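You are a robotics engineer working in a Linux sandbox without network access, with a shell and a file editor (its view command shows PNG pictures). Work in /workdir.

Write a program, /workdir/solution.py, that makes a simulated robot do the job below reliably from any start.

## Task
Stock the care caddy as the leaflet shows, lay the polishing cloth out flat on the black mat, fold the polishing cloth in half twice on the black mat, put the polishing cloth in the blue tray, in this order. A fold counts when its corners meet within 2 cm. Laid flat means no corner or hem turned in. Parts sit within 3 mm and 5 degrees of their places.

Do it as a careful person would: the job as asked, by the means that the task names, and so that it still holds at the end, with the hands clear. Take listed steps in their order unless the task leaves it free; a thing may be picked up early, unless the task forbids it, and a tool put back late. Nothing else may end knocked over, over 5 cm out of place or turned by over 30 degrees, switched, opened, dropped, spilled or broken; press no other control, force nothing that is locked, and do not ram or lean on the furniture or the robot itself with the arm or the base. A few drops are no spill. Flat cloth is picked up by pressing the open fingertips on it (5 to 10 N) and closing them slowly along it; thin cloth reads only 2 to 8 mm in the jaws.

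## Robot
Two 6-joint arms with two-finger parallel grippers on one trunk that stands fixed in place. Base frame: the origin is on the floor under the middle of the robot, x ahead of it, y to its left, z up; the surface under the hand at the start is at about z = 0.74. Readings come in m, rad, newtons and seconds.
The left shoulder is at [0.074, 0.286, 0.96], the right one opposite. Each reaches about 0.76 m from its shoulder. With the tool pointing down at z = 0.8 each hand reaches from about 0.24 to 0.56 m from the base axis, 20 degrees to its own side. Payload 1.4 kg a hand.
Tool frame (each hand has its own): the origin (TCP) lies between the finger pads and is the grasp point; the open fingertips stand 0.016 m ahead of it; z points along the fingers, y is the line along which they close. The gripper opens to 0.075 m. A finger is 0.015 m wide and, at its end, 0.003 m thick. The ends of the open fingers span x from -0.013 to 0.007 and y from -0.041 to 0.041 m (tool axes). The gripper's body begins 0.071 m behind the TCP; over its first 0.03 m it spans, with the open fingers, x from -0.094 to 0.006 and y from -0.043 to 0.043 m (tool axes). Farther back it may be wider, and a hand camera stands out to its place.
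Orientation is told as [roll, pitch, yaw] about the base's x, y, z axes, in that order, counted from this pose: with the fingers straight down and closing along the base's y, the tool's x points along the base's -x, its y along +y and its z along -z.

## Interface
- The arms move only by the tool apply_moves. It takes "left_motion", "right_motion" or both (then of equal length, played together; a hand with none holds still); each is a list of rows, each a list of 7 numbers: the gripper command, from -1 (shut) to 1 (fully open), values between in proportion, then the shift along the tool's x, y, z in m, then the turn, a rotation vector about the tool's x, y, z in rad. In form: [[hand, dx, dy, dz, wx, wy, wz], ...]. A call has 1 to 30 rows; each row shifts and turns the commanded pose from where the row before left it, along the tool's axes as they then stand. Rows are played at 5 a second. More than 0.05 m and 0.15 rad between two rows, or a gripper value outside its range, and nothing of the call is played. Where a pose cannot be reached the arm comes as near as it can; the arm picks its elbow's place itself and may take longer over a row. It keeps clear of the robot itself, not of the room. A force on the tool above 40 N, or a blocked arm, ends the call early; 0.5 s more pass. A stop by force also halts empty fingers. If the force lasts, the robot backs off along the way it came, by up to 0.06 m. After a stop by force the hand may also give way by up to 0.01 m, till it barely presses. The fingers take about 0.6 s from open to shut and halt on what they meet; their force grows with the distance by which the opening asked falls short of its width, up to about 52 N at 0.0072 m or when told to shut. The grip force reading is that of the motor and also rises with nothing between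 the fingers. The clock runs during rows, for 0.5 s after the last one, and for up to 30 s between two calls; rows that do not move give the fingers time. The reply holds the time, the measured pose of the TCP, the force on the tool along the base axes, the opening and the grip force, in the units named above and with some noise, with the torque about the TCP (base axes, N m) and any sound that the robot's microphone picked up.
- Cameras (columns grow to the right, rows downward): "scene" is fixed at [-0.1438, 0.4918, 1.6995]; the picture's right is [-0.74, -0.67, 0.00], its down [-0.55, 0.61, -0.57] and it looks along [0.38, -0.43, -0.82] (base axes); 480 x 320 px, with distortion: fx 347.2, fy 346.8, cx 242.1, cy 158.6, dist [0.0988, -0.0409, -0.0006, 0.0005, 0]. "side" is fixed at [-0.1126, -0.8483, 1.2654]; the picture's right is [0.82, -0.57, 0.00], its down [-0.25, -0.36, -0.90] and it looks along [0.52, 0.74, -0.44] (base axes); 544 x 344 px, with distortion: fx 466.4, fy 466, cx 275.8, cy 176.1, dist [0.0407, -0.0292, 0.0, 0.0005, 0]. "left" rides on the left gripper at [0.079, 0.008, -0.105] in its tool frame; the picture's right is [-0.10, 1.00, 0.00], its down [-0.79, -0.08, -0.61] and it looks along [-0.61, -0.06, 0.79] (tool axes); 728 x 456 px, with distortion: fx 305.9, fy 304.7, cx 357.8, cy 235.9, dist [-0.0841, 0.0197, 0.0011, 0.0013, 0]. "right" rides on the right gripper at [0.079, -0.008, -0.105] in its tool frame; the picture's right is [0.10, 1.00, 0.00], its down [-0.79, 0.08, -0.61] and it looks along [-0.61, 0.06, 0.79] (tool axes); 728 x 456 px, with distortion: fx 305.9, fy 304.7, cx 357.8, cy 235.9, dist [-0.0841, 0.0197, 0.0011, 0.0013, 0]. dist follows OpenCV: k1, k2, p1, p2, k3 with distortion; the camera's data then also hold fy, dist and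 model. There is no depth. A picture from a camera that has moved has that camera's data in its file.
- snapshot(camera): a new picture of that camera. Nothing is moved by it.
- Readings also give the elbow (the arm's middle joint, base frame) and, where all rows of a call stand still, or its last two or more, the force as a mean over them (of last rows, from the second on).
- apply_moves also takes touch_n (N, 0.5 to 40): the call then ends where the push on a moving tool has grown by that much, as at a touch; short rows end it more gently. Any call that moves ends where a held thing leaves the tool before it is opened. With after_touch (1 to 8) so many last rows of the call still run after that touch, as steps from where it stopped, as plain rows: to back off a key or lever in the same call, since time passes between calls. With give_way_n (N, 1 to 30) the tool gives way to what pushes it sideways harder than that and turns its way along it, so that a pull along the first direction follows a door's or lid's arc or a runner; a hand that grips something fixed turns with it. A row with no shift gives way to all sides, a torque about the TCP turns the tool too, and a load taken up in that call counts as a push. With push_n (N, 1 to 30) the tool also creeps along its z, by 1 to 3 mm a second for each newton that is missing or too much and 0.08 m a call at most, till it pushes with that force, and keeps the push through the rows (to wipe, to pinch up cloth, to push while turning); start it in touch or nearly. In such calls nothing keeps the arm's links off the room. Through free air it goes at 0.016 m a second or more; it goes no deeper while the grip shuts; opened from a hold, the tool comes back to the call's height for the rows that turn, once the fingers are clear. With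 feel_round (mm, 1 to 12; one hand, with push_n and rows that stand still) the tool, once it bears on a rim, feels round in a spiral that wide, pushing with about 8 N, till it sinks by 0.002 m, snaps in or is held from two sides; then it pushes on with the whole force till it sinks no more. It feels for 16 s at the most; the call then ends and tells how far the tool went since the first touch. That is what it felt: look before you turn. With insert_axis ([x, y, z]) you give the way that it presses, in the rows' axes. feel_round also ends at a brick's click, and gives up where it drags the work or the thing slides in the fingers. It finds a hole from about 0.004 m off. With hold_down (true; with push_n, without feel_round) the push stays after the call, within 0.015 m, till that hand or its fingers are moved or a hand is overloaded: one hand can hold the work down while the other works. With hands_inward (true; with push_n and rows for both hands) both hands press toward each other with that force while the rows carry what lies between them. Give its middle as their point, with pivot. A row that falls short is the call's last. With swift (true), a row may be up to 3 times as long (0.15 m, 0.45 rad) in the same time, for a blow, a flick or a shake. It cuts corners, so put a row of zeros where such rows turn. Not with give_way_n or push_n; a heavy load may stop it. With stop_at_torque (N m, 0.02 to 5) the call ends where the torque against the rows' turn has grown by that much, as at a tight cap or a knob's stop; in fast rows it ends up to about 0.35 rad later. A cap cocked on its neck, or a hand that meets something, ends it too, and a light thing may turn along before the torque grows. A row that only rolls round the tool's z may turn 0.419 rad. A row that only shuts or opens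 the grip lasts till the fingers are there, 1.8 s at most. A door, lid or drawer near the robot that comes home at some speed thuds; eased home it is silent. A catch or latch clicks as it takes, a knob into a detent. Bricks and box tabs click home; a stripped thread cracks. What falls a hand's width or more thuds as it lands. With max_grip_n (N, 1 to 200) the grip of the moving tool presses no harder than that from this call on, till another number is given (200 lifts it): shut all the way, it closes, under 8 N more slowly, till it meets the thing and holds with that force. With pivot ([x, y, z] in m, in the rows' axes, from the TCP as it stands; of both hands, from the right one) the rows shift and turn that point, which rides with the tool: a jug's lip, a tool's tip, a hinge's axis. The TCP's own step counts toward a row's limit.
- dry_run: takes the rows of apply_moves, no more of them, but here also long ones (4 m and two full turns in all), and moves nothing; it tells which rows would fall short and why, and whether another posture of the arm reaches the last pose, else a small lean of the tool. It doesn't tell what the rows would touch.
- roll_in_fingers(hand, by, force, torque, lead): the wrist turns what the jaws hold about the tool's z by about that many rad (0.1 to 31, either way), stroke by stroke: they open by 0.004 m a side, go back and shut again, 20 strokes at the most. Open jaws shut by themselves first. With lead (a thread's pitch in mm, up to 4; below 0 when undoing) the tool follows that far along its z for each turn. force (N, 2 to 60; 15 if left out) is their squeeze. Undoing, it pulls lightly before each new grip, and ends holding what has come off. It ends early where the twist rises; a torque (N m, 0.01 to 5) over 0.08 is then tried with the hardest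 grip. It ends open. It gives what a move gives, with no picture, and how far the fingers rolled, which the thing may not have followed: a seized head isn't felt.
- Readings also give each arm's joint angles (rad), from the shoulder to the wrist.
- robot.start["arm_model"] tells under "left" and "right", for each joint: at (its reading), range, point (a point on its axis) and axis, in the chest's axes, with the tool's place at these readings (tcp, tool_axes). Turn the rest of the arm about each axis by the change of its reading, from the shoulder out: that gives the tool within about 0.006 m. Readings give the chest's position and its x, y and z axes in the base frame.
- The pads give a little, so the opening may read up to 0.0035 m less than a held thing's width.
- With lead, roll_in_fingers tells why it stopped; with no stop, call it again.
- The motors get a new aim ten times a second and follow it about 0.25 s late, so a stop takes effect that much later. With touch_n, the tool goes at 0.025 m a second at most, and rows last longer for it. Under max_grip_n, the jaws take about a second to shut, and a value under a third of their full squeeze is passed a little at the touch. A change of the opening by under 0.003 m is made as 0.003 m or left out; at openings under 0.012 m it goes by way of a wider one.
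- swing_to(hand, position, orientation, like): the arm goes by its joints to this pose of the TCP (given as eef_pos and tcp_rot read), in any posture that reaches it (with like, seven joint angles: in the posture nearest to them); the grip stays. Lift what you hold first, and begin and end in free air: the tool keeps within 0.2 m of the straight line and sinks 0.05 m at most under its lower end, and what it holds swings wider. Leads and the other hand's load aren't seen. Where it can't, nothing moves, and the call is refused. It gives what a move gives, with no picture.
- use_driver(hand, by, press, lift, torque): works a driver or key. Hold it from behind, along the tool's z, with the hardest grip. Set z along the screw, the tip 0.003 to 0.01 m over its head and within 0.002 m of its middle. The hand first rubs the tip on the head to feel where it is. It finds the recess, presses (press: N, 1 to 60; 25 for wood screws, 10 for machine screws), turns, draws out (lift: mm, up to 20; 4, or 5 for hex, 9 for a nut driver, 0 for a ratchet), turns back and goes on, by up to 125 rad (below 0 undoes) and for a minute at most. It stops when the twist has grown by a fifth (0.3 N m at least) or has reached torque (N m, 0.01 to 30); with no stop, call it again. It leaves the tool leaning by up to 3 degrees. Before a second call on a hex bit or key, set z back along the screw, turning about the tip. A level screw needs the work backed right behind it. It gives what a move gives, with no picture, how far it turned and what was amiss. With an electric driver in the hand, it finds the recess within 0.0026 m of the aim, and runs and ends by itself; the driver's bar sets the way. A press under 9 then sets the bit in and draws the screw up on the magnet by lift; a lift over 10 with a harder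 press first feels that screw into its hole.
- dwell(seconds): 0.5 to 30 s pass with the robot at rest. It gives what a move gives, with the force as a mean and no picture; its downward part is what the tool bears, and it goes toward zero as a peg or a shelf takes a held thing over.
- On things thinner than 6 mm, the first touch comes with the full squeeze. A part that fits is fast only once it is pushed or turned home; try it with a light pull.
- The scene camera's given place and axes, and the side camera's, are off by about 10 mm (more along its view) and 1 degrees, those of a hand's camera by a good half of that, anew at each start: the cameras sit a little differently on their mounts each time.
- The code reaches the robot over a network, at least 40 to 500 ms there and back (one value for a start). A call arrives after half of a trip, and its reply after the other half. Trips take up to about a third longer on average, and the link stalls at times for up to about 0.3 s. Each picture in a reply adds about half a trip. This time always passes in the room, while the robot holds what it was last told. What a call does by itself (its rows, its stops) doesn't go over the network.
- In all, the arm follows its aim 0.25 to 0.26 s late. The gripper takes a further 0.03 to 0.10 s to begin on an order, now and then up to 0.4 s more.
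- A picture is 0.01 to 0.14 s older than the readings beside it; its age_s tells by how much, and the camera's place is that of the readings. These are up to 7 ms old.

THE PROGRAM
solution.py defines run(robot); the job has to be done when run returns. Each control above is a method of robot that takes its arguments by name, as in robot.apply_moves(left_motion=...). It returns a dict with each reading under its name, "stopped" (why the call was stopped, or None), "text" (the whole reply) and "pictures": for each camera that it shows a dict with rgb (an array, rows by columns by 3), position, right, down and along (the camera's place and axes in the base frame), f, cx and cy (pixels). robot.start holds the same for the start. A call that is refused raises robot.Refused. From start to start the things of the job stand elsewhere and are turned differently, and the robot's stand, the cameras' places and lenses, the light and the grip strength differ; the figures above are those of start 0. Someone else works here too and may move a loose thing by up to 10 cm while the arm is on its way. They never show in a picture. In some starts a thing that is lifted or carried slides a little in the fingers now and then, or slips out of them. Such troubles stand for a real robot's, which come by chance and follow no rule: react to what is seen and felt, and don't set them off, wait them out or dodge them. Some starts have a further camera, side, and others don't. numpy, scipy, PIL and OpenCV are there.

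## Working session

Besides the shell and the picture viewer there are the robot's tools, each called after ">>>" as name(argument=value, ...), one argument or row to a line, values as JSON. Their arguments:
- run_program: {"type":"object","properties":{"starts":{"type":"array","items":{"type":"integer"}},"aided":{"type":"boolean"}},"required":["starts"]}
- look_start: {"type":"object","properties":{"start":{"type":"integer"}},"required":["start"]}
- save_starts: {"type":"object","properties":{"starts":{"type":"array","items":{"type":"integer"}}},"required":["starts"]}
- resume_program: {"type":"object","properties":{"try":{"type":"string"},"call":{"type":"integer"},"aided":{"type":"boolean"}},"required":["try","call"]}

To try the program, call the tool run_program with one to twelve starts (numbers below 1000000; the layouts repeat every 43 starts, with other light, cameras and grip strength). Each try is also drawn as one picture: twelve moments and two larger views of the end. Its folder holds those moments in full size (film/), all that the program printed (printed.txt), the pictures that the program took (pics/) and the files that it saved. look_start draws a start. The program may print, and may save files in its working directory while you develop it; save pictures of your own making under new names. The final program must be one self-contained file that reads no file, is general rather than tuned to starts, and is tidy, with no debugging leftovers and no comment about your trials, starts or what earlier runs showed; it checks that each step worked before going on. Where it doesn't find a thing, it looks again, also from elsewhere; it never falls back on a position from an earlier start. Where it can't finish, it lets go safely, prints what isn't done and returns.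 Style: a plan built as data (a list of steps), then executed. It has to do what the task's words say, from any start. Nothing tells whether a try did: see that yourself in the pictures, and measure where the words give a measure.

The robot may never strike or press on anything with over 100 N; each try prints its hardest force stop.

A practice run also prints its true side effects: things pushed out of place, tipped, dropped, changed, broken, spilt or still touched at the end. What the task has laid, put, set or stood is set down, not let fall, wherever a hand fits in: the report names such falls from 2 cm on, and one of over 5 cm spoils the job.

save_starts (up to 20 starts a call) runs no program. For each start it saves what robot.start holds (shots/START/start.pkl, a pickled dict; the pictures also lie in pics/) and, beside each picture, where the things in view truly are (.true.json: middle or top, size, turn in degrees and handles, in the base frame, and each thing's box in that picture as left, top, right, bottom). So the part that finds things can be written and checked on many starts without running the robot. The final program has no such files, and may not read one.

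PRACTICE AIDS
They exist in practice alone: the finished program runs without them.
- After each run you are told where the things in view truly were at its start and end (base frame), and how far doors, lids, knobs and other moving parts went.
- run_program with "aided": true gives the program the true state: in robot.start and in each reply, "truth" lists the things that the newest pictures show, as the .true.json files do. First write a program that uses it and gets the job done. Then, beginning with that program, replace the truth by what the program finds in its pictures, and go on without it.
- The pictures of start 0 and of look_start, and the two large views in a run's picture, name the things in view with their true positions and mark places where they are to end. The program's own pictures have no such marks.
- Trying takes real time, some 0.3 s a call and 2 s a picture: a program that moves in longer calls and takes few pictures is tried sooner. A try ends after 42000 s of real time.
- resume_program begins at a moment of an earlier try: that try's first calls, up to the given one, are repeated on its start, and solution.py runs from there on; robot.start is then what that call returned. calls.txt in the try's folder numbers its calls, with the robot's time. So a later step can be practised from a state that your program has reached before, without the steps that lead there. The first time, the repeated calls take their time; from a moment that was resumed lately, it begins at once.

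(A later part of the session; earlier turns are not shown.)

View /workdir/view/b.png

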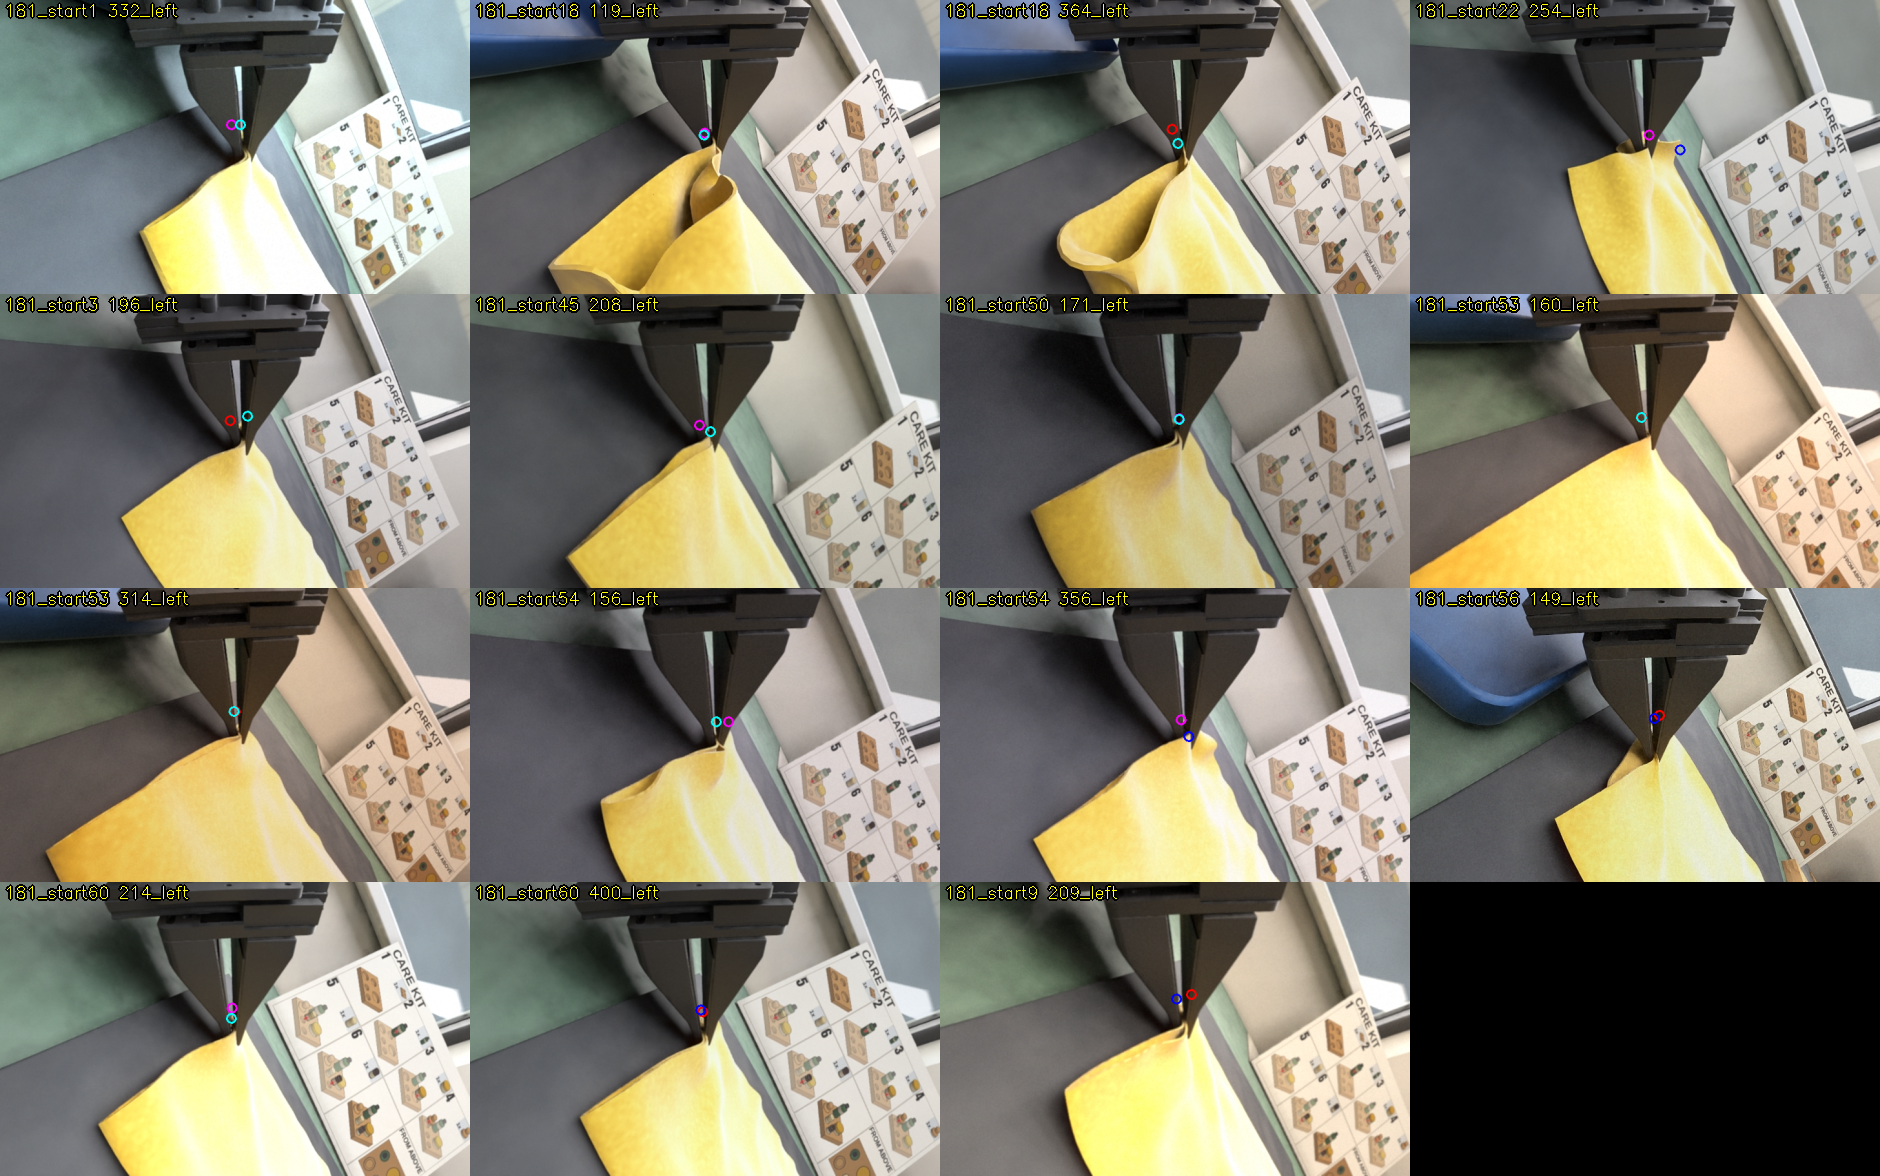

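View /workdir/view/a.png

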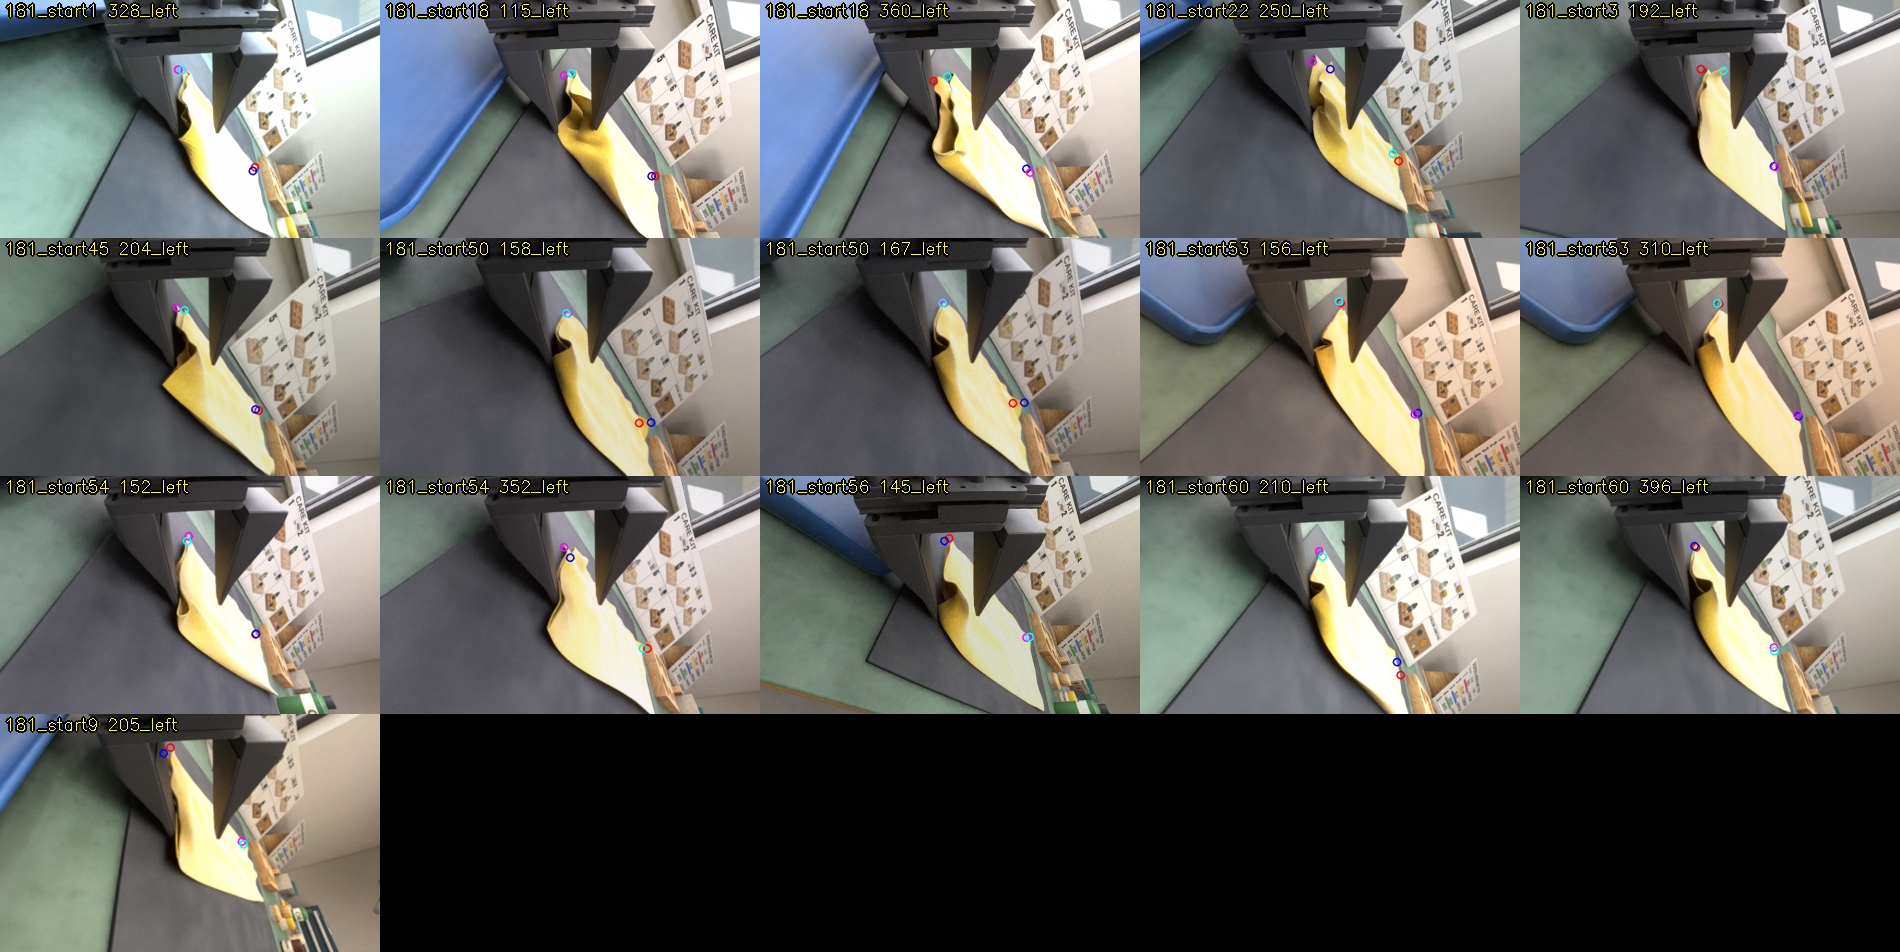

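```bash
cd /workdir; wc -l src/*.py; cat src/l_folding.py
```

```text
   171 src/a_base.py
   187 src/b_motion.py
   202 src/c_view.py
   213 src/d_landmarks.py
   106 src/e_calibration.py
    87 src/e_room.py
   242 src/f_cell.py
   147 src/g_cloth_sight.py
   265 src/h_cloth_hands.py
   153 src/i_part_sight.py
   434 src/j_stocking.py
   287 src/k_spreading.py
   301 src/l_folding.py
    84 src/m_plan.py
  2879 total


def rolled(axes, toward, roll):
    """These axes, tipped so that the fingers point that way by this angle, or by each of several."""
    return rot(np.multiply.outer(roll, np.cross(toward, UP))) @ axes


class Folding(Spreading):
    """Folding the flat cloth twice, and putting it away."""

    # The way of the fingers as they lay the doubled cloth down, as (distance before the end, height, roll).
    LAYING = [(0.215, 0.18, 0.35), (0.215, 0.14, 0.7), (0.13, 0.11, 0.7), (0.07, 0.07, 0.6), (0.03, 0.032, 0.5), (0.0, 0.012, 0.4)]
    HEMS, HEM_WIDTH, HEM_INSET = {"left": [2, 3], "right": [0, 1]}, 0.038, 0.017
    HEM_LEAN, FOLD_X = 0.15, 0.365
    # The hand that turns a half over: its place from the fold and from the hem, its opening, its heading, and how far it wipes.
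    PAGE_DEPTH, PAGE_INSET, PAGE_WIDTH, PAGE_TURN, PAGE_WIPE = 0.1, 0.019, 0.032, 0.92, 0.031
    EDGE_ROLL, JAWS = 1.05, 0.045

    def is_halved(self):
        quad = self.quad
        return (self.on_mat() and quad.fill > 0.95 and quad.dent < 0.007 and 0.135 < quad.box.min() < 0.154 and 0.275 < quad.size[1] < 0.297
                and self.seen.ruffle(quad.middle) < 0.022)

    def is_bundle(self):
        """Whether the cloth has about the shape that two folds give it."""
        return 0.015 < self.seen.area < 0.024 and self.quad.fill > 0.78 and self.quad.box.max() < 0.18

    def is_neat(self):
        """Whether its layers still lie on one another as they were folded."""
        seen, quad = self.seen, self.quad
        return (self.is_bundle() and 0.0203 < seen.area < 0.0228 and quad.fill > 0.915 and quad.box.max() < 0.163
                and seen.ruffle(quad.corners[1], 0.045) < 0.02 and seen.ruffle(quad.middle) < 0.055)

    def is_quartered(self):
        quad = self.quad
        return self.is_neat() and self.on_mat() and quad.fill > 0.935 and quad.dent < 0.007 and quad.missing[1] < 0.0105 and quad.box.max() < 0.161 and quad.box.min() < 0.152

    def in_tray_axes(self, points):
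        return apply(inverse(level_frame(self.cell.tray.place)), points)[..., :2]

    def is_over_tray(self):
        return self.is_bundle() and np.abs(self.in_tray_axes(self.seen.middle)).max() < 0.07

    def is_in_tray(self):
        return self.is_neat() and np.abs(self.in_tray_axes(self.seen.outline)).max() < Tray.half[0] + 0.003

    def edge_middle(self, side, near, inward):
        """The middle of the cloth's edge near a point, from a close picture."""
        cloth, across = self.close_up(side, near + 0.04 * inward, 0.2), np.cross(UP, inward)
        offsets = cloth.outline[cloth.free] - near
        depth, aside = offsets @ inward, offsets @ across
        edge = (np.abs(aside) < 0.045) & (np.abs(depth) < 0.045)
        start = np.median(depth[edge]) if edge.sum() > 10 else np.nan
        ends = [(np.abs(depth - start - 0.05) < 0.028) & (sign * aside > 0.03) for sign in (-1, 1)]
        if min(end.sum() for end in ends) < 15:
            raise Hindered("the cloth is not where it was seen")
        right, left = [np.polyfit(depth[end] - start, aside[end], 1)[1] for end in ends]
        return at_height(near + start * inward + (left + right) / 2 * across, MAT_Z)

    def hem_tracks(self, side, hem):
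        """Tracks on which a hand lifts the cloth by the middle of a side hem, and lays it down square to the robot."""
        cell, quad, sign = self.cell, self.quad, self.hands[side].sign
        inward = level(quad.yaw - sign * math.pi / 2)
        point = at_height(hem + self.HEM_INSET * inward, MAT_Z)
        end = np.array([max(self.middle[0] - 0.15, self.FOLD_X), self.best_place()[1] + sign * (apart(point, quad.middle) + 0.005), MAT_Z])
        stations = [(point + rise * UP, quad.yaw, 0.0) for rise in (0.07, 0.13, 0.18)]
        stations += [(end + [back, 0, rise], 0.0, roll) for back, rise, roll in self.LAYING]
        tracks = []
        for askew, lean in itertools.product((0.0, 0.2, 0.4), (self.HEM_LEAN, 0.27, 0.0)):
            turn = -sign * (math.pi / 2 - askew)
            first = with_tips_at(point, tool_axes(quad.yaw + turn, lean))
            if cell.room_at(side, first, self.HEM_WIDTH) > 0.002:
                poses = [cell.leaning(side, spot, rolled(tool_axes(yaw + turn, lean), level(0.0), roll), width=0.01) for spot, yaw, roll in stations]
                if not any(pose is None for pose in poses):
                    tracks.append(Track(side, Grasp(point, inward), 3 * askew + abs(lean - self.HEM_LEAN), [first] + poses))
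        return tracks

    def pinch_hems(self, tracks):
        """Each hand pinches its hem in the middle; one that misses tries again."""
        self.hover({track.side: track.poses[0] for track in tracks}, self.HEM_WIDTH, 0.11)
        for _ in range(3):
            poses = {}
            for track in tracks:
                middle = self.edge_middle(track.side, track.grasp.point, track.grasp.inward)
                poses[track.side] = with_tips_at(middle + self.HEM_INSET * track.grasp.inward, track.poses[0][:3, :3])
            self.press(poses, self.FORCE)
            pressed(self, list(poses))
            self.gather(poses, self.HEM_WIDTH)
            stage(self, list(poses), 'hems')
            held = self.take_up(poses, 0.022)
            tracks = [track for track in tracks if track.side not in held]
            if not tracks:
                return
            self.cell.move({track.side: self.cell.above(track.side, track.poses[0], 0.09) for track in tracks},
                           {track.side: grip_for(self.HEM_WIDTH) for track in tracks}, rest=2)
        raise Hindered("the cloth did not come up in the fingers")

    def fold_once(self):
        """Both hands lift the cloth by the middles of its side hems, and lay it down with the fold toward the robot."""
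        team = self.pick(self.teams({side: self.hem_tracks(side, self.quad.corners[self.HEMS[side]].mean(axis=0)) for side in SIDES}, 8))
        self.pinch_hems(team)
        self.folded, self.spent, self.areas = True, [], []
        spare = (apart(*[self.cell.tips(side) for side in SIDES]) - apart(*[track.grasp.point for track in team])) / 2
        stage(self, SIDES, 'pinched')
        self.carry({track.side: [shifted(pose, -spare * track.grasp.inward) for pose in track.poses[1:]] for track in team})
        stage(self, SIDES, 'lay9')
        self.cell.set_grips(dict.fromkeys(SIDES, grip_for(0.018)), 3)
        self.cell.shift(dict.fromkeys(SIDES, 0.038 * level(math.pi)), speed=0.06)
        self.lift_off(SIDES)

    def tilted(self, points, inward, roll, leans=(0.17, 0.35, 0.0, 0.52, -0.17), width=0.02):
        """The left hand's axes, rolled toward inward by as nearly this much as it can, with which it can be at all these points."""
        changes, leans = np.radians(np.arange(-45, 61, 5)), np.array(leans)
        axes = np.array([rolled(tool_axes(heading(inward) + math.pi / 2, lean), inward, roll + changes) for lean in leans])
        fitting = np.all([self.cell.room_at("left", with_tips_at(point, axes), width) > 0.003 for point in np.atleast_2d(points)], axis=0)
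        if not fitting.any():
            raise Hindered("the hands cannot get at the cloth there")
        costs = np.abs(changes) + 0.6 * np.abs(leans - leans[0])[:, None]
        return axes[fitting][np.argmin(costs[fitting])]

    @staticmethod
    def astride(edge, axes, width):
        """The pose with these axes whose lower fingertip is at this point."""
        return with_tips_at(edge - (width / 2 + 0.003) * axes[:, 1], axes)

    def fold_ends(self):
        """The right and the left end of the first fold."""
        right, left = [at_height(corner, MAT_Z) for corner in self.quad.corners[[0, 3]]]
        along = unit(left - right)
        depth, aside = (self.seen.outline - right).dot(np.column_stack([np.cross(along, UP), along])).T
        hems = aside[np.abs(depth - 0.04) < 0.025]
        return [right + np.median(hems[sign * (hems - 0.14) > 0]) * along for sign in (-1, 1)]

    def sight_end(self, end, ahead, inward):
        """How far ahead the first fold and how far inward the hem lie from this end, in a close picture; NaN if out of view."""
        cloth = self.close_up("left", end + 0.015 * (ahead + inward), 0.055)
        depth, inset = (cloth.outline[cloth.free] - end).dot(np.column_stack([ahead, inward])).T
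        fold, hem = depth[(np.abs(inset - 0.035) < 0.012) & (np.abs(depth) < 0.022)], inset[(np.abs(depth - 0.04) < 0.025) & (np.abs(inset) < 0.022)]
        say('   end', len(fold), len(hem), [I(np.median(x)) for x in (fold, hem) if len(x) >= 6])
        return [np.median(edge) if len(edge) >= 6 else np.nan for edge in (fold, hem)]

    def scoop_way(self, end, ahead, turn, roll):
        """(Pose, opening) of the hand whose lower finger goes down before the fold's left end, under it, and on under the hem."""
        inward, wide, way = np.cross(ahead, UP), self.PAGE_WIDTH, []
        stations = [(depth, inset, rise, turn, wide) for depth, inset, rise in (
            (-0.002, 0.008, 0.045), (-0.021, 0.001, 0.0), (0.008, 0.009, -0.001), (0.04, 0.011, -0.001))]
        stations += [(self.PAGE_DEPTH - 0.2 * width, self.PAGE_INSET - 0.2 * width, 0.002, self.PAGE_TURN, width) for width in np.linspace(wide, 0, 6)]
        for depth, inset, rise, turn, width in stations:
            toward = heading(ahead) - turn
            axes = rolled(tool_axes(toward + math.pi / 2), level(toward), roll)
            way.append((self.astride(end + depth * ahead + inset * inward + rise * UP, axes, width), width))
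        return way

    def scoop_angles(self, end, ahead):
        """The turn and the roll at which the hand keeps clear of the tray, and its camera clear of the robot."""
        for roll, turn in itertools.product(np.radians([56, 50, 44, 38]), np.radians([60, 68, 76, 84, 92])):
            poses = np.array([pose for pose, _ in self.scoop_way(end, ahead, turn, roll)[:5]])
            if self.cell.room_at("left", poses, self.PAGE_WIDTH).min() > 0.004 and (poses @ [*HAND_BALLS[-1, :3], 1])[:, 0].min() > TRUNK_X + 0.055:
                say('   scoop', round(math.degrees(turn)), round(math.degrees(roll)))
                return turn, roll
        raise Hindered("the hands cannot get at the cloth there")

    def feel_for_mat(self, pose):
        """Lowers the left hand at this pose till it bears on the mat; returns the rise from the pose at which it bears lightly."""
        for rise in (-0.003, -0.0055, -0.008):
            self.cell.move({"left": [raised(pose, 0.02), raised(pose, rise)]}, speed=0.12, rest=1)
            force = self.hands["left"].force[2]
            say('   before', I(rise), I(self.cell.tips('left') - tips_of(pose)), self.hands['left'].force.round(1))
            if force > 2.0:
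                break
        return rise + np.clip((force - 3.0) / 900, 0.0, 0.005)

    def take_hem(self, end, ahead):
        """Slides the left hand's lower finger in under the fold and on under the hem, so that it shuts on both layers."""
        cell, inward, angles = self.cell, np.cross(ahead, UP), self.scoop_angles(end, ahead)
        cell.travel({"left": self.scoop_way(end, ahead, *angles)[0][0], "right": cell.home("right")}, {"left": self.PAGE_WIDTH}, rest=1)
        tag('st over')
        end = end + np.dot(self.sight_end(end, ahead, inward), [ahead, inward])
        tag('do')
        if np.isnan(end).any():
            raise Hindered("the cloth is not where it was seen")
        _, (before, _), *way = self.scoop_way(end, ahead, *angles)
        rise = self.feel_for_mat(before)
        (under, _), (inside, _), *shutting = [(raised(pose, rise), width) for pose, width in way]
        cell.move({"left": [under, inside]}, speed=0.06, rest=1)
        tag('st under')
        view = cell.look("left")
        tag('do')
        say('   in', I(cell.tips('left') - tips_of(inside)), self.hands['left'].force.round(1), sample(view.cached(clothiness), view.project(end + np.outer(np.arange(0, 0.04, 0.005), ahead)[None] + 0.025 * inward + 0.004 * UP)).round(1))
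        passed = level_grid([*(end + 0.018 * ahead + 0.025 * inward)[:2], 0], (0.002, 0.002), 0.001, MAT_Z + 0.004)
        if sample(view.cached(clothiness), view.project(passed)).max() < 0.7:
            cell.move({"left": [raised(under, 0.003), raised(before, 0.02)]}, speed=0.06)
            raise Hindered("the finger pushed the cloth along")
        cell.move({"left": shutting[0][0]}, speed=0.06, rest=1)
        say('   in', I(cell.tips('left') - tips_of(shutting[0][0])), self.hands['left'].force.round(1))
        self.shut_along(shutting, cell.above("left", shutting[0][0], 0.05))

    def shut_along(self, way, back):
        """Takes the left hand through these (pose, opening) and shuts it; with nothing in it, it opens and goes back."""
        cell = self.cell
        cell.rig.play({"left": [(cell.arms["left"].reading_for(pose), grip_for(width)) for pose, width in way]})
        cell.set_grips({"left": -1.0})
        say('   shut', I(cell.tips('left') - tips_of(way[-1][0])), self.hands['left'].force.round(1), 'w', I(10 * self.hands['left'].width))
        if not self.holds("left"):
            cell.move({"left": back}, {"left": grip_for(way[0][1])})
            raise Hindered("the cloth's edge did not come between the fingers")

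    def page_way(self, right, left):
        """Poses on an arch from the fold's left end to its right one, rolled over with the cloth as far as the arm can."""
        cell, along, way = self.cell, unit(left - right), []
        ahead, radius = np.cross(along, UP), apart(left, right) / 2 - self.PAGE_INSET
        landing = np.array([0.8 * np.clip(self.quad.sides[0] - self.quad.sides[2], -0.01, 0.01) - 0.004, 0.011, 0.019])
        for angle in np.radians(np.arange(20, 181, 20)):
            share = angle / math.pi
            point = (left + right) / 2 + ([self.PAGE_DEPTH, radius * math.cos(angle), 0.8 * radius * math.sin(angle)] + share * landing) @ np.array([ahead, along, UP])
            rolls = np.arange(max(0.95 - angle, -0.45), 0.9, 0.04)
            poses = with_tips_at(point, rolled(tool_axes(heading(ahead), math.pi / 2 - self.PAGE_TURN), -along, rolls))
            fitting = np.all([cell.room_at("left", shifted(poses, -run * along), 0.02) > 0.003 for run in (0, self.PAGE_WIPE * share ** 2)], axis=0)
            if not fitting.any():
                raise Hindered("the hands cannot get at the cloth there")
            way.append(shifted(poses[np.argmax(fitting)], 0.01 * share * rolls[np.argmax(fitting)] * along))
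        say('   lean', round(math.degrees(rolls[np.argmax(fitting)])), I(landing))
        return way

    def fold_again(self):
        """The left hand takes the halved cloth by its left hems, and turns that half over like a page."""
        cell, (right, left) = self.cell, self.fold_ends()
        along = unit(left - right)
        ahead, way = np.cross(along, UP), self.page_way(right, left)
        begin_try(self, right, left)
        self.take_hem(left, ahead)
        stage(self, ['left'], 'shut')
        self.carry({"left": way[:-2]}, 0.12)
        tag('st page')
        _, inset = np.nan_to_num(self.sight_end(right + 0.015 * ahead, ahead, along))
        tag('do')
        way = [shifted(pose, inset * along) for pose in way[-2:]]
        self.carry({"left": way}, 0.12)
        stage(self, ['left'], 'placed')
        cell.set_grips({"left": grip_for(0.018)}, 3)
        cell.move({"left": shifted(way[-1], -self.PAGE_WIPE * along - 0.005 * UP)}, speed=0.06)
        say('   wiped', I(cell.tips('left') - right), self.hands['left'].force.round(1))
        self.lift_off(["left"])

    def take_edge(self, edge, inward):
        """Slides the left hand's lower finger under the folded cloth's rounded edge, while the other comes straight down on it."""
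        cell = self.cell
        axes = self.tilted([edge + depth * inward + 0.022 * UP for depth in (-0.01, 0.025)], inward, self.EDGE_ROLL, width=self.JAWS)
        over, before = [self.astride(edge - back * inward + rise * UP, axes, self.JAWS) for back, rise in ((0.03, 0.04), (0.02, 0.0))]
        cell.travel({"left": over}, {"left": self.JAWS})
        cell.move({"left": before}, speed=0.12, rest=1)
        slant, widths = abs(axes[:, 1] @ inward), np.linspace(self.JAWS, 0, 8)
        poses = [self.astride(edge + (0.032 - slant * width) * inward - 0.002 * UP, axes, width) for width in widths]
        cell.move({"left": poses[0]}, speed=0.06, rest=1)
        self.shut_along(list(zip(poses, widths)), over)

    def sight_fold(self):
        """The middle of the second fold from a close picture, and the way into the cloth."""
        quad = self.quad
        inward, near = level(quad.yaw - math.pi / 2), at_height(quad.corners[2:].mean(axis=0), MAT_Z)
        self.hover({"left": with_tips_at(near + 0.01 * UP, self.tilted(near + 0.01 * UP, inward, 0.0))}, 0.07, 0.09)
        cloth = self.close_up("left", near, 0.12)
        depth, aside = (cloth.outline[cloth.free] - near).dot(np.column_stack([inward, np.cross(UP, inward)])).T
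        edge = (np.abs(aside) < 0.025) & (np.abs(depth) < 0.04)
        if edge.sum() < 15:
            raise Hindered("the cloth is not where it was seen")
        say('   fold at', I(np.median(depth[edge])))
        return near + np.median(depth[edge]) * inward, inward

    def find_tray(self):
        view = self.cell.look_at("left", self.cell.tray.place, 0.04, 0.26)
        self.cell.tray = self.cell.find(Tray, "left", [view], ndimage.binary_dilation(view.cached(clothiness) > 0.7, iterations=4))
        return view

    def find_in_tray(self):
        view = self.find_tray()
        self.seen = self.look_round(at_height(self.cell.tray.place, MAT_Z), [view])
        if self.seen.area < 0.006 or not self.seen.free.all():
            return self.find()
        self.quad = Quad(self.seen)

    def centre_in_tray(self):
        middle = at_height(self.cell.tray.place, MAT_Z)
        off = (self.seen.middle - middle) * [1, 1, 0]
        self.drag(["left"], self.seen.middle - 0.035 * unit(off), -off)

    def put_away(self):
        """The left hand takes the folded cloth by its second fold, and draws it over the rim into the tray."""
        cell = self.cell
        self.find_tray()
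        fold, inward = self.sight_fold()
        along = level(wrap(cell.tray.place[2], math.pi / 2) + math.pi / 2)
        end = at_height(cell.tray.place, MAT_Z) + 0.06 * along
        stations = [(fold + 0.02 * inward + 0.045 * UP, inward, 0.9)] + [(end - back * along + rise * UP, -along, roll) for back, rise, roll in (
            (0.15, 0.055, 0.6), (0.05, 0.05, 0.3), (0.0, 0.03, 0.2), (0.0, 0.018, 0.2))]
        way = [with_tips_at(point, self.tilted(point, toward, roll)) for point, toward, roll in stations]
        self.take_edge(fold, inward)
        self.carry({"left": way[:2]}, 0.1)
        self.carry({"left": way[2:]}, 0.1)
        cell.set_grips({"left": grip_for(0.03)}, 3)
        self.lift_off(["left"])
```

```bash
cd /workdir; cat src/m_plan.py; cat src/a_base.py; cat dev/strip.py
```

```text
PATIENCE = 36000  # Seconds of real time for which a spoilt fold is started over.


def always():
    return True


@dataclasses.dataclass
class Step:
    """A step of the job. Each try does the first of its actions whose condition holds, and then looks."""

    name: str
    actions: list
    done: Callable
    tries: int
    look: Callable = always
    put_down: Callable = always
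    fall_back: "Step" = None


def make_plan(cell):
    stocking, cloth = Stocking(cell), Folding(cell)
    flat = Step("lay the polishing cloth out flat on the black mat", [(always, cloth.spread)],
                cloth.is_flat, 32, cloth.find, cloth.put_down)
    return [
        Step("find the black mat, the care caddy and the blue tray", [(always, cell.survey)], lambda: cell.caddy is not None, 2),
        *[Step(f"stand the {part.name} in its hole in the care caddy", [(always, partial(stocking.stock, part))],
               partial(stocking.has_stocked, part), 9, put_down=stocking.put_down) for part in PARTS],
        Step("find the polishing cloth", [(always, cloth.find)], lambda: cloth.quad is not None, 2),
        flat,
        Step("fold the polishing cloth in half", [(cloth.is_flat, cloth.fold_once)],
             cloth.is_halved, 2, cloth.find, cloth.put_down, flat),
        Step("fold the polishing cloth in half again", [(cloth.is_halved, cloth.fold_again)],
             cloth.is_quartered, 3, cloth.find, cloth.put_down, flat),
        Step("put the polishing cloth in the blue tray", [(cloth.is_over_tray, cloth.centre_in_tray), (cloth.is_bundle, cloth.put_away)],
             cloth.is_in_tray, 4, cloth.find_in_tray, cloth.put_down, flat),
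        Step("draw the hands clear", [(always, cell.withdraw)], cell.is_withdrawn, 2),
    ]


def carry_out(step, mishaps, deadline):
    """Tries a step till it is seen to be done; true if it is."""
    for attempt in range(step.tries):
        action = next((action for applies, action in step.actions if applies()), None)
        if step.done() or action is None or attempt and time.time() > deadline:
            break
        begin(step)
        try:
            action()
        except mishaps as mishap:
            print(f"{step.name}: {mishap}")
            say('MISHAP', mishap, short_trace() if not isinstance(mishap, Trouble) else '')
            step.put_down()
        tag('over')
        step.look()
        after(step)
    return step.done()


def run(robot):
    cell = Cell(robot)
    plan, mishaps = make_plan(cell), (Trouble, robot.Refused, ValueError, IndexError)
    index, deadline = first_step(plan), time.time() + PATIENCE
    try:
        while index < len(plan):
            step = plan[index]
            if carry_out(step, mishaps, deadline):
                index += 1
            elif not step.fall_back:
                raise Trouble("a step could not be finished")
            elif time.time() < deadline:
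                index = plan.index(step.fall_back)
                say('FALL BACK')
            else:
                print(f"Not done well enough, and no time to start over: {step.name}")
                index += 1
    except mishaps as mishap:
        print(f"Stopped, since {mishap}. Not done: " + "; ".join(step.name for step in plan[index:-1]))
        say('STOPPED', mishap, short_trace())
        with contextlib.suppress(*mishaps):
            plan[index].put_down()
            cell.withdraw()
import contextlib
import dataclasses
import itertools
import math
import re
import time
from functools import cached_property, partial
from typing import Callable

import cv2
import numpy as np
from scipy import ndimage, signal
from scipy.spatial.transform import Rotation

SIDES = ("left", "right")
TABLE_Z = 0.740
MAT_Z = 0.744
OPEN_WIDTH = 0.075
FINGERTIPS = np.array([0.002, 0.0, 0.016])
FINGERS_DOWN = np.diag([-1.0, 1.0, -1.0])
UP = np.array([0.0, 0.0, 1.0])


def other_side(side):
    return SIDES[1 - SIDES.index(side)]


def rot(vector):
    vector = np.array(vector, float)
    return Rotation.from_rotvec(vector.reshape(-1, 3)).as_matrix().reshape(vector.shape + (3,))


def rotvec(matrix):
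    return Rotation.from_matrix(matrix).as_rotvec()


def unit(v):
    v = np.asarray(v, float)
    return v / max(np.linalg.norm(v), 1e-12)


def wrap(angle, period=2 * math.pi):
    return (angle + period / 2) % period - period / 2


def heading(vector):
    vector = np.asarray(vector, float)
    return np.arctan2(vector[..., 1], vector[..., 0])


def level(angle):
    return np.stack([np.cos(angle), np.sin(angle), np.zeros_like(angle)], -1)


def at_height(point, z):
    return np.array([point[0], point[1], z], float)


def apart(a, b):
    """Level distance between two points."""
    return math.hypot(a[0] - b[0], a[1] - b[1])


def frame(axes, origin):
    pose = np.zeros(np.broadcast_shapes(np.shape(axes)[:-2], np.shape(origin)[:-1]) + (4, 4))
    pose[..., :3, :3], pose[..., :3, 3], pose[..., 3, 3] = axes, origin, 1.0
    return pose


def standing(point):
    return frame(np.eye(3), point)


def inverse(pose):
    return frame(pose[:3, :3].T, -pose[:3, :3].T @ pose[:3, 3])


def apply(pose, points):
    """Points given in a pose's own axes, in the axes that the pose (or each of several) is given in."""
    points = np.asarray(points, float)
    origin = pose[..., :3, 3] if points.ndim == 1 or pose.ndim == 2 else pose[..., None, :3, 3]
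    return points @ np.swapaxes(pose[..., :3, :3], -1, -2) + origin


def nudge(six):
    return frame(rot(six[3:]), six[:3])


def shifted(pose, by):
    return frame(pose[..., :3, :3], pose[..., :3, 3] + by)


def raised(pose, by):
    return shifted(pose, by * UP)


def tool_axes(yaw, lean=0.0):
    """Fingers down, turned by yaw, their tips leaning ahead by lean."""
    return rot(np.multiply.outer(yaw, UP)) @ rot(np.multiply.outer(lean, [0, -1, 0])) @ FINGERS_DOWN


def tips_of(pose):
    return apply(pose, FINGERTIPS)


def with_tips_at(point, axes):
    return frame(axes, point - axes @ FINGERTIPS)


def blend(a, b, share):
    turn = rot(np.multiply.outer(share, rotvec(a[:3, :3].T @ b[:3, :3])))
    return frame(a[:3, :3] @ turn, a[:3, 3] + np.multiply.outer(share, b[:3, 3] - a[:3, 3]))


class Kinematics:
    """One arm's joints (yaw, three pitches, yaw, roll), from the robot's own description of it."""

    JOINTS = [0, 1, 3, 4, 5, 6]

    def __init__(self, start, side):
        model = start["arm_model"][side]
        chest = np.array(start["chest position"], float)
        self.range = np.array(model["range"])[self.JOINTS]
        self.range[2, 0] = 0.5
        self.points = np.array(model["point"])[self.JOINTS] + chest
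        self.axes = np.array([unit(a) for a in np.array(model["axis"])[self.JOINTS]])
        self.tool = frame(Rotation.from_matrix(np.array(model["tool_axes"]).T).as_matrix(), model["tcp"] + chest)
        self.first = self.tool
        self.tool, self.points, self.axes = self.chain(-np.array(model["at"])[self.JOINTS])
        self.base = self.points[0]
        self.wrist = apply(inverse(self.tool), [self.points[3, 0], self.base[1], self.points[4, 2]])

    def chain(self, q):
        """Tool pose, and each joint's point and axis, at joint angles q."""
        turns = rot(self.axes * np.asarray(q)[..., None])
        turn, shift, points, axes = np.broadcast_to(np.eye(3), turns[..., 0, :, :].shape), 0.0, [], []
        for i in range(6):
            points.append(turn @ self.points[i] + shift)
            axes.append(turn @ self.axes[i])
            turn = turn @ turns[..., i, :, :]
            shift = points[i] - turn @ self.points[i]
        return frame(turn, shift) @ self.tool, np.stack(points, -2), np.stack(axes, -2)

    def forward(self, q):
        return self.chain(q)[0]

    def solve(self, pose, least_elbow=-math.inf):
        """Joint angles that give this pose (or each of several), whatever their ranges."""
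        shoulder, elbow, pitch, turn = (self.points[1:5] - self.base)[:, [0, 2]]
        wrist = apply(pose, self.wrist) - self.base
        yaw, sign = heading(wrist), self.axes[4, 0]
        rest = rot(np.multiply.outer(-yaw, UP)) @ pose[..., :3, :3] @ self.tool[:3, :3].T
        tilt = np.arctan2(sign * rest[..., 0, 1], sign * rest[..., 2, 1])
        roll = np.arctan2(sign * rest[..., 1, 0], -sign * rest[..., 1, 2])
        upper, fore, link = elbow[1] - shoulder[1], np.linalg.norm(pitch - elbow), turn[1] - pitch[1]
        out = np.hypot(wrist[..., 0], wrist[..., 1]) - shoulder[0] - link * np.sin(tilt)
        up = wrist[..., 2] - shoulder[1] - link * np.cos(tilt)
        fold = np.arccos(np.clip((out ** 2 + up ** 2 - upper ** 2 - fore ** 2) / (2 * upper * fore), -1, 1))
        fold = np.maximum(fold, least_elbow + math.atan2(*(pitch - elbow)))
        first = np.arctan2(out, up) - np.arctan2(fore * np.sin(fold), upper + fore * np.cos(fold))
        second = fold - math.atan2(*(pitch - elbow))
        return np.stack([yaw * self.axes[0, 2], first, second, wrap(tilt - first - second),
                         np.arccos(np.clip(rest[..., 1, 1], -1, 1)), roll], -1)

    def allows(self, q, margin=0.0):
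        return np.all((q > self.range[:, 0] + margin) & (q < self.range[:, 1] - margin), axis=-1)

    def nearest(self, pose):
        """The pose itself, or the one at which the joints come to their ends."""
        low, high = self.range.T + [[0.012], [-0.012]]
        return pose if self.allows(self.solve(pose), 0.012) else self.forward(np.clip(self.solve(pose, low[2]), low, high))
import re,glob,sys
text=''.join(open(f).read() for f in sorted(glob.glob('/workdir/src/*.py')))
text=re.sub(r"(?m)^ *(say|tag|stage|pressed|begin|begin_try|after|checkpoint)\(.*\n","",text).replace("first_step(plan)","0")
open(sys.argv[1] if len(sys.argv)>1 else '/workdir/solution.py','w').write(text)
```

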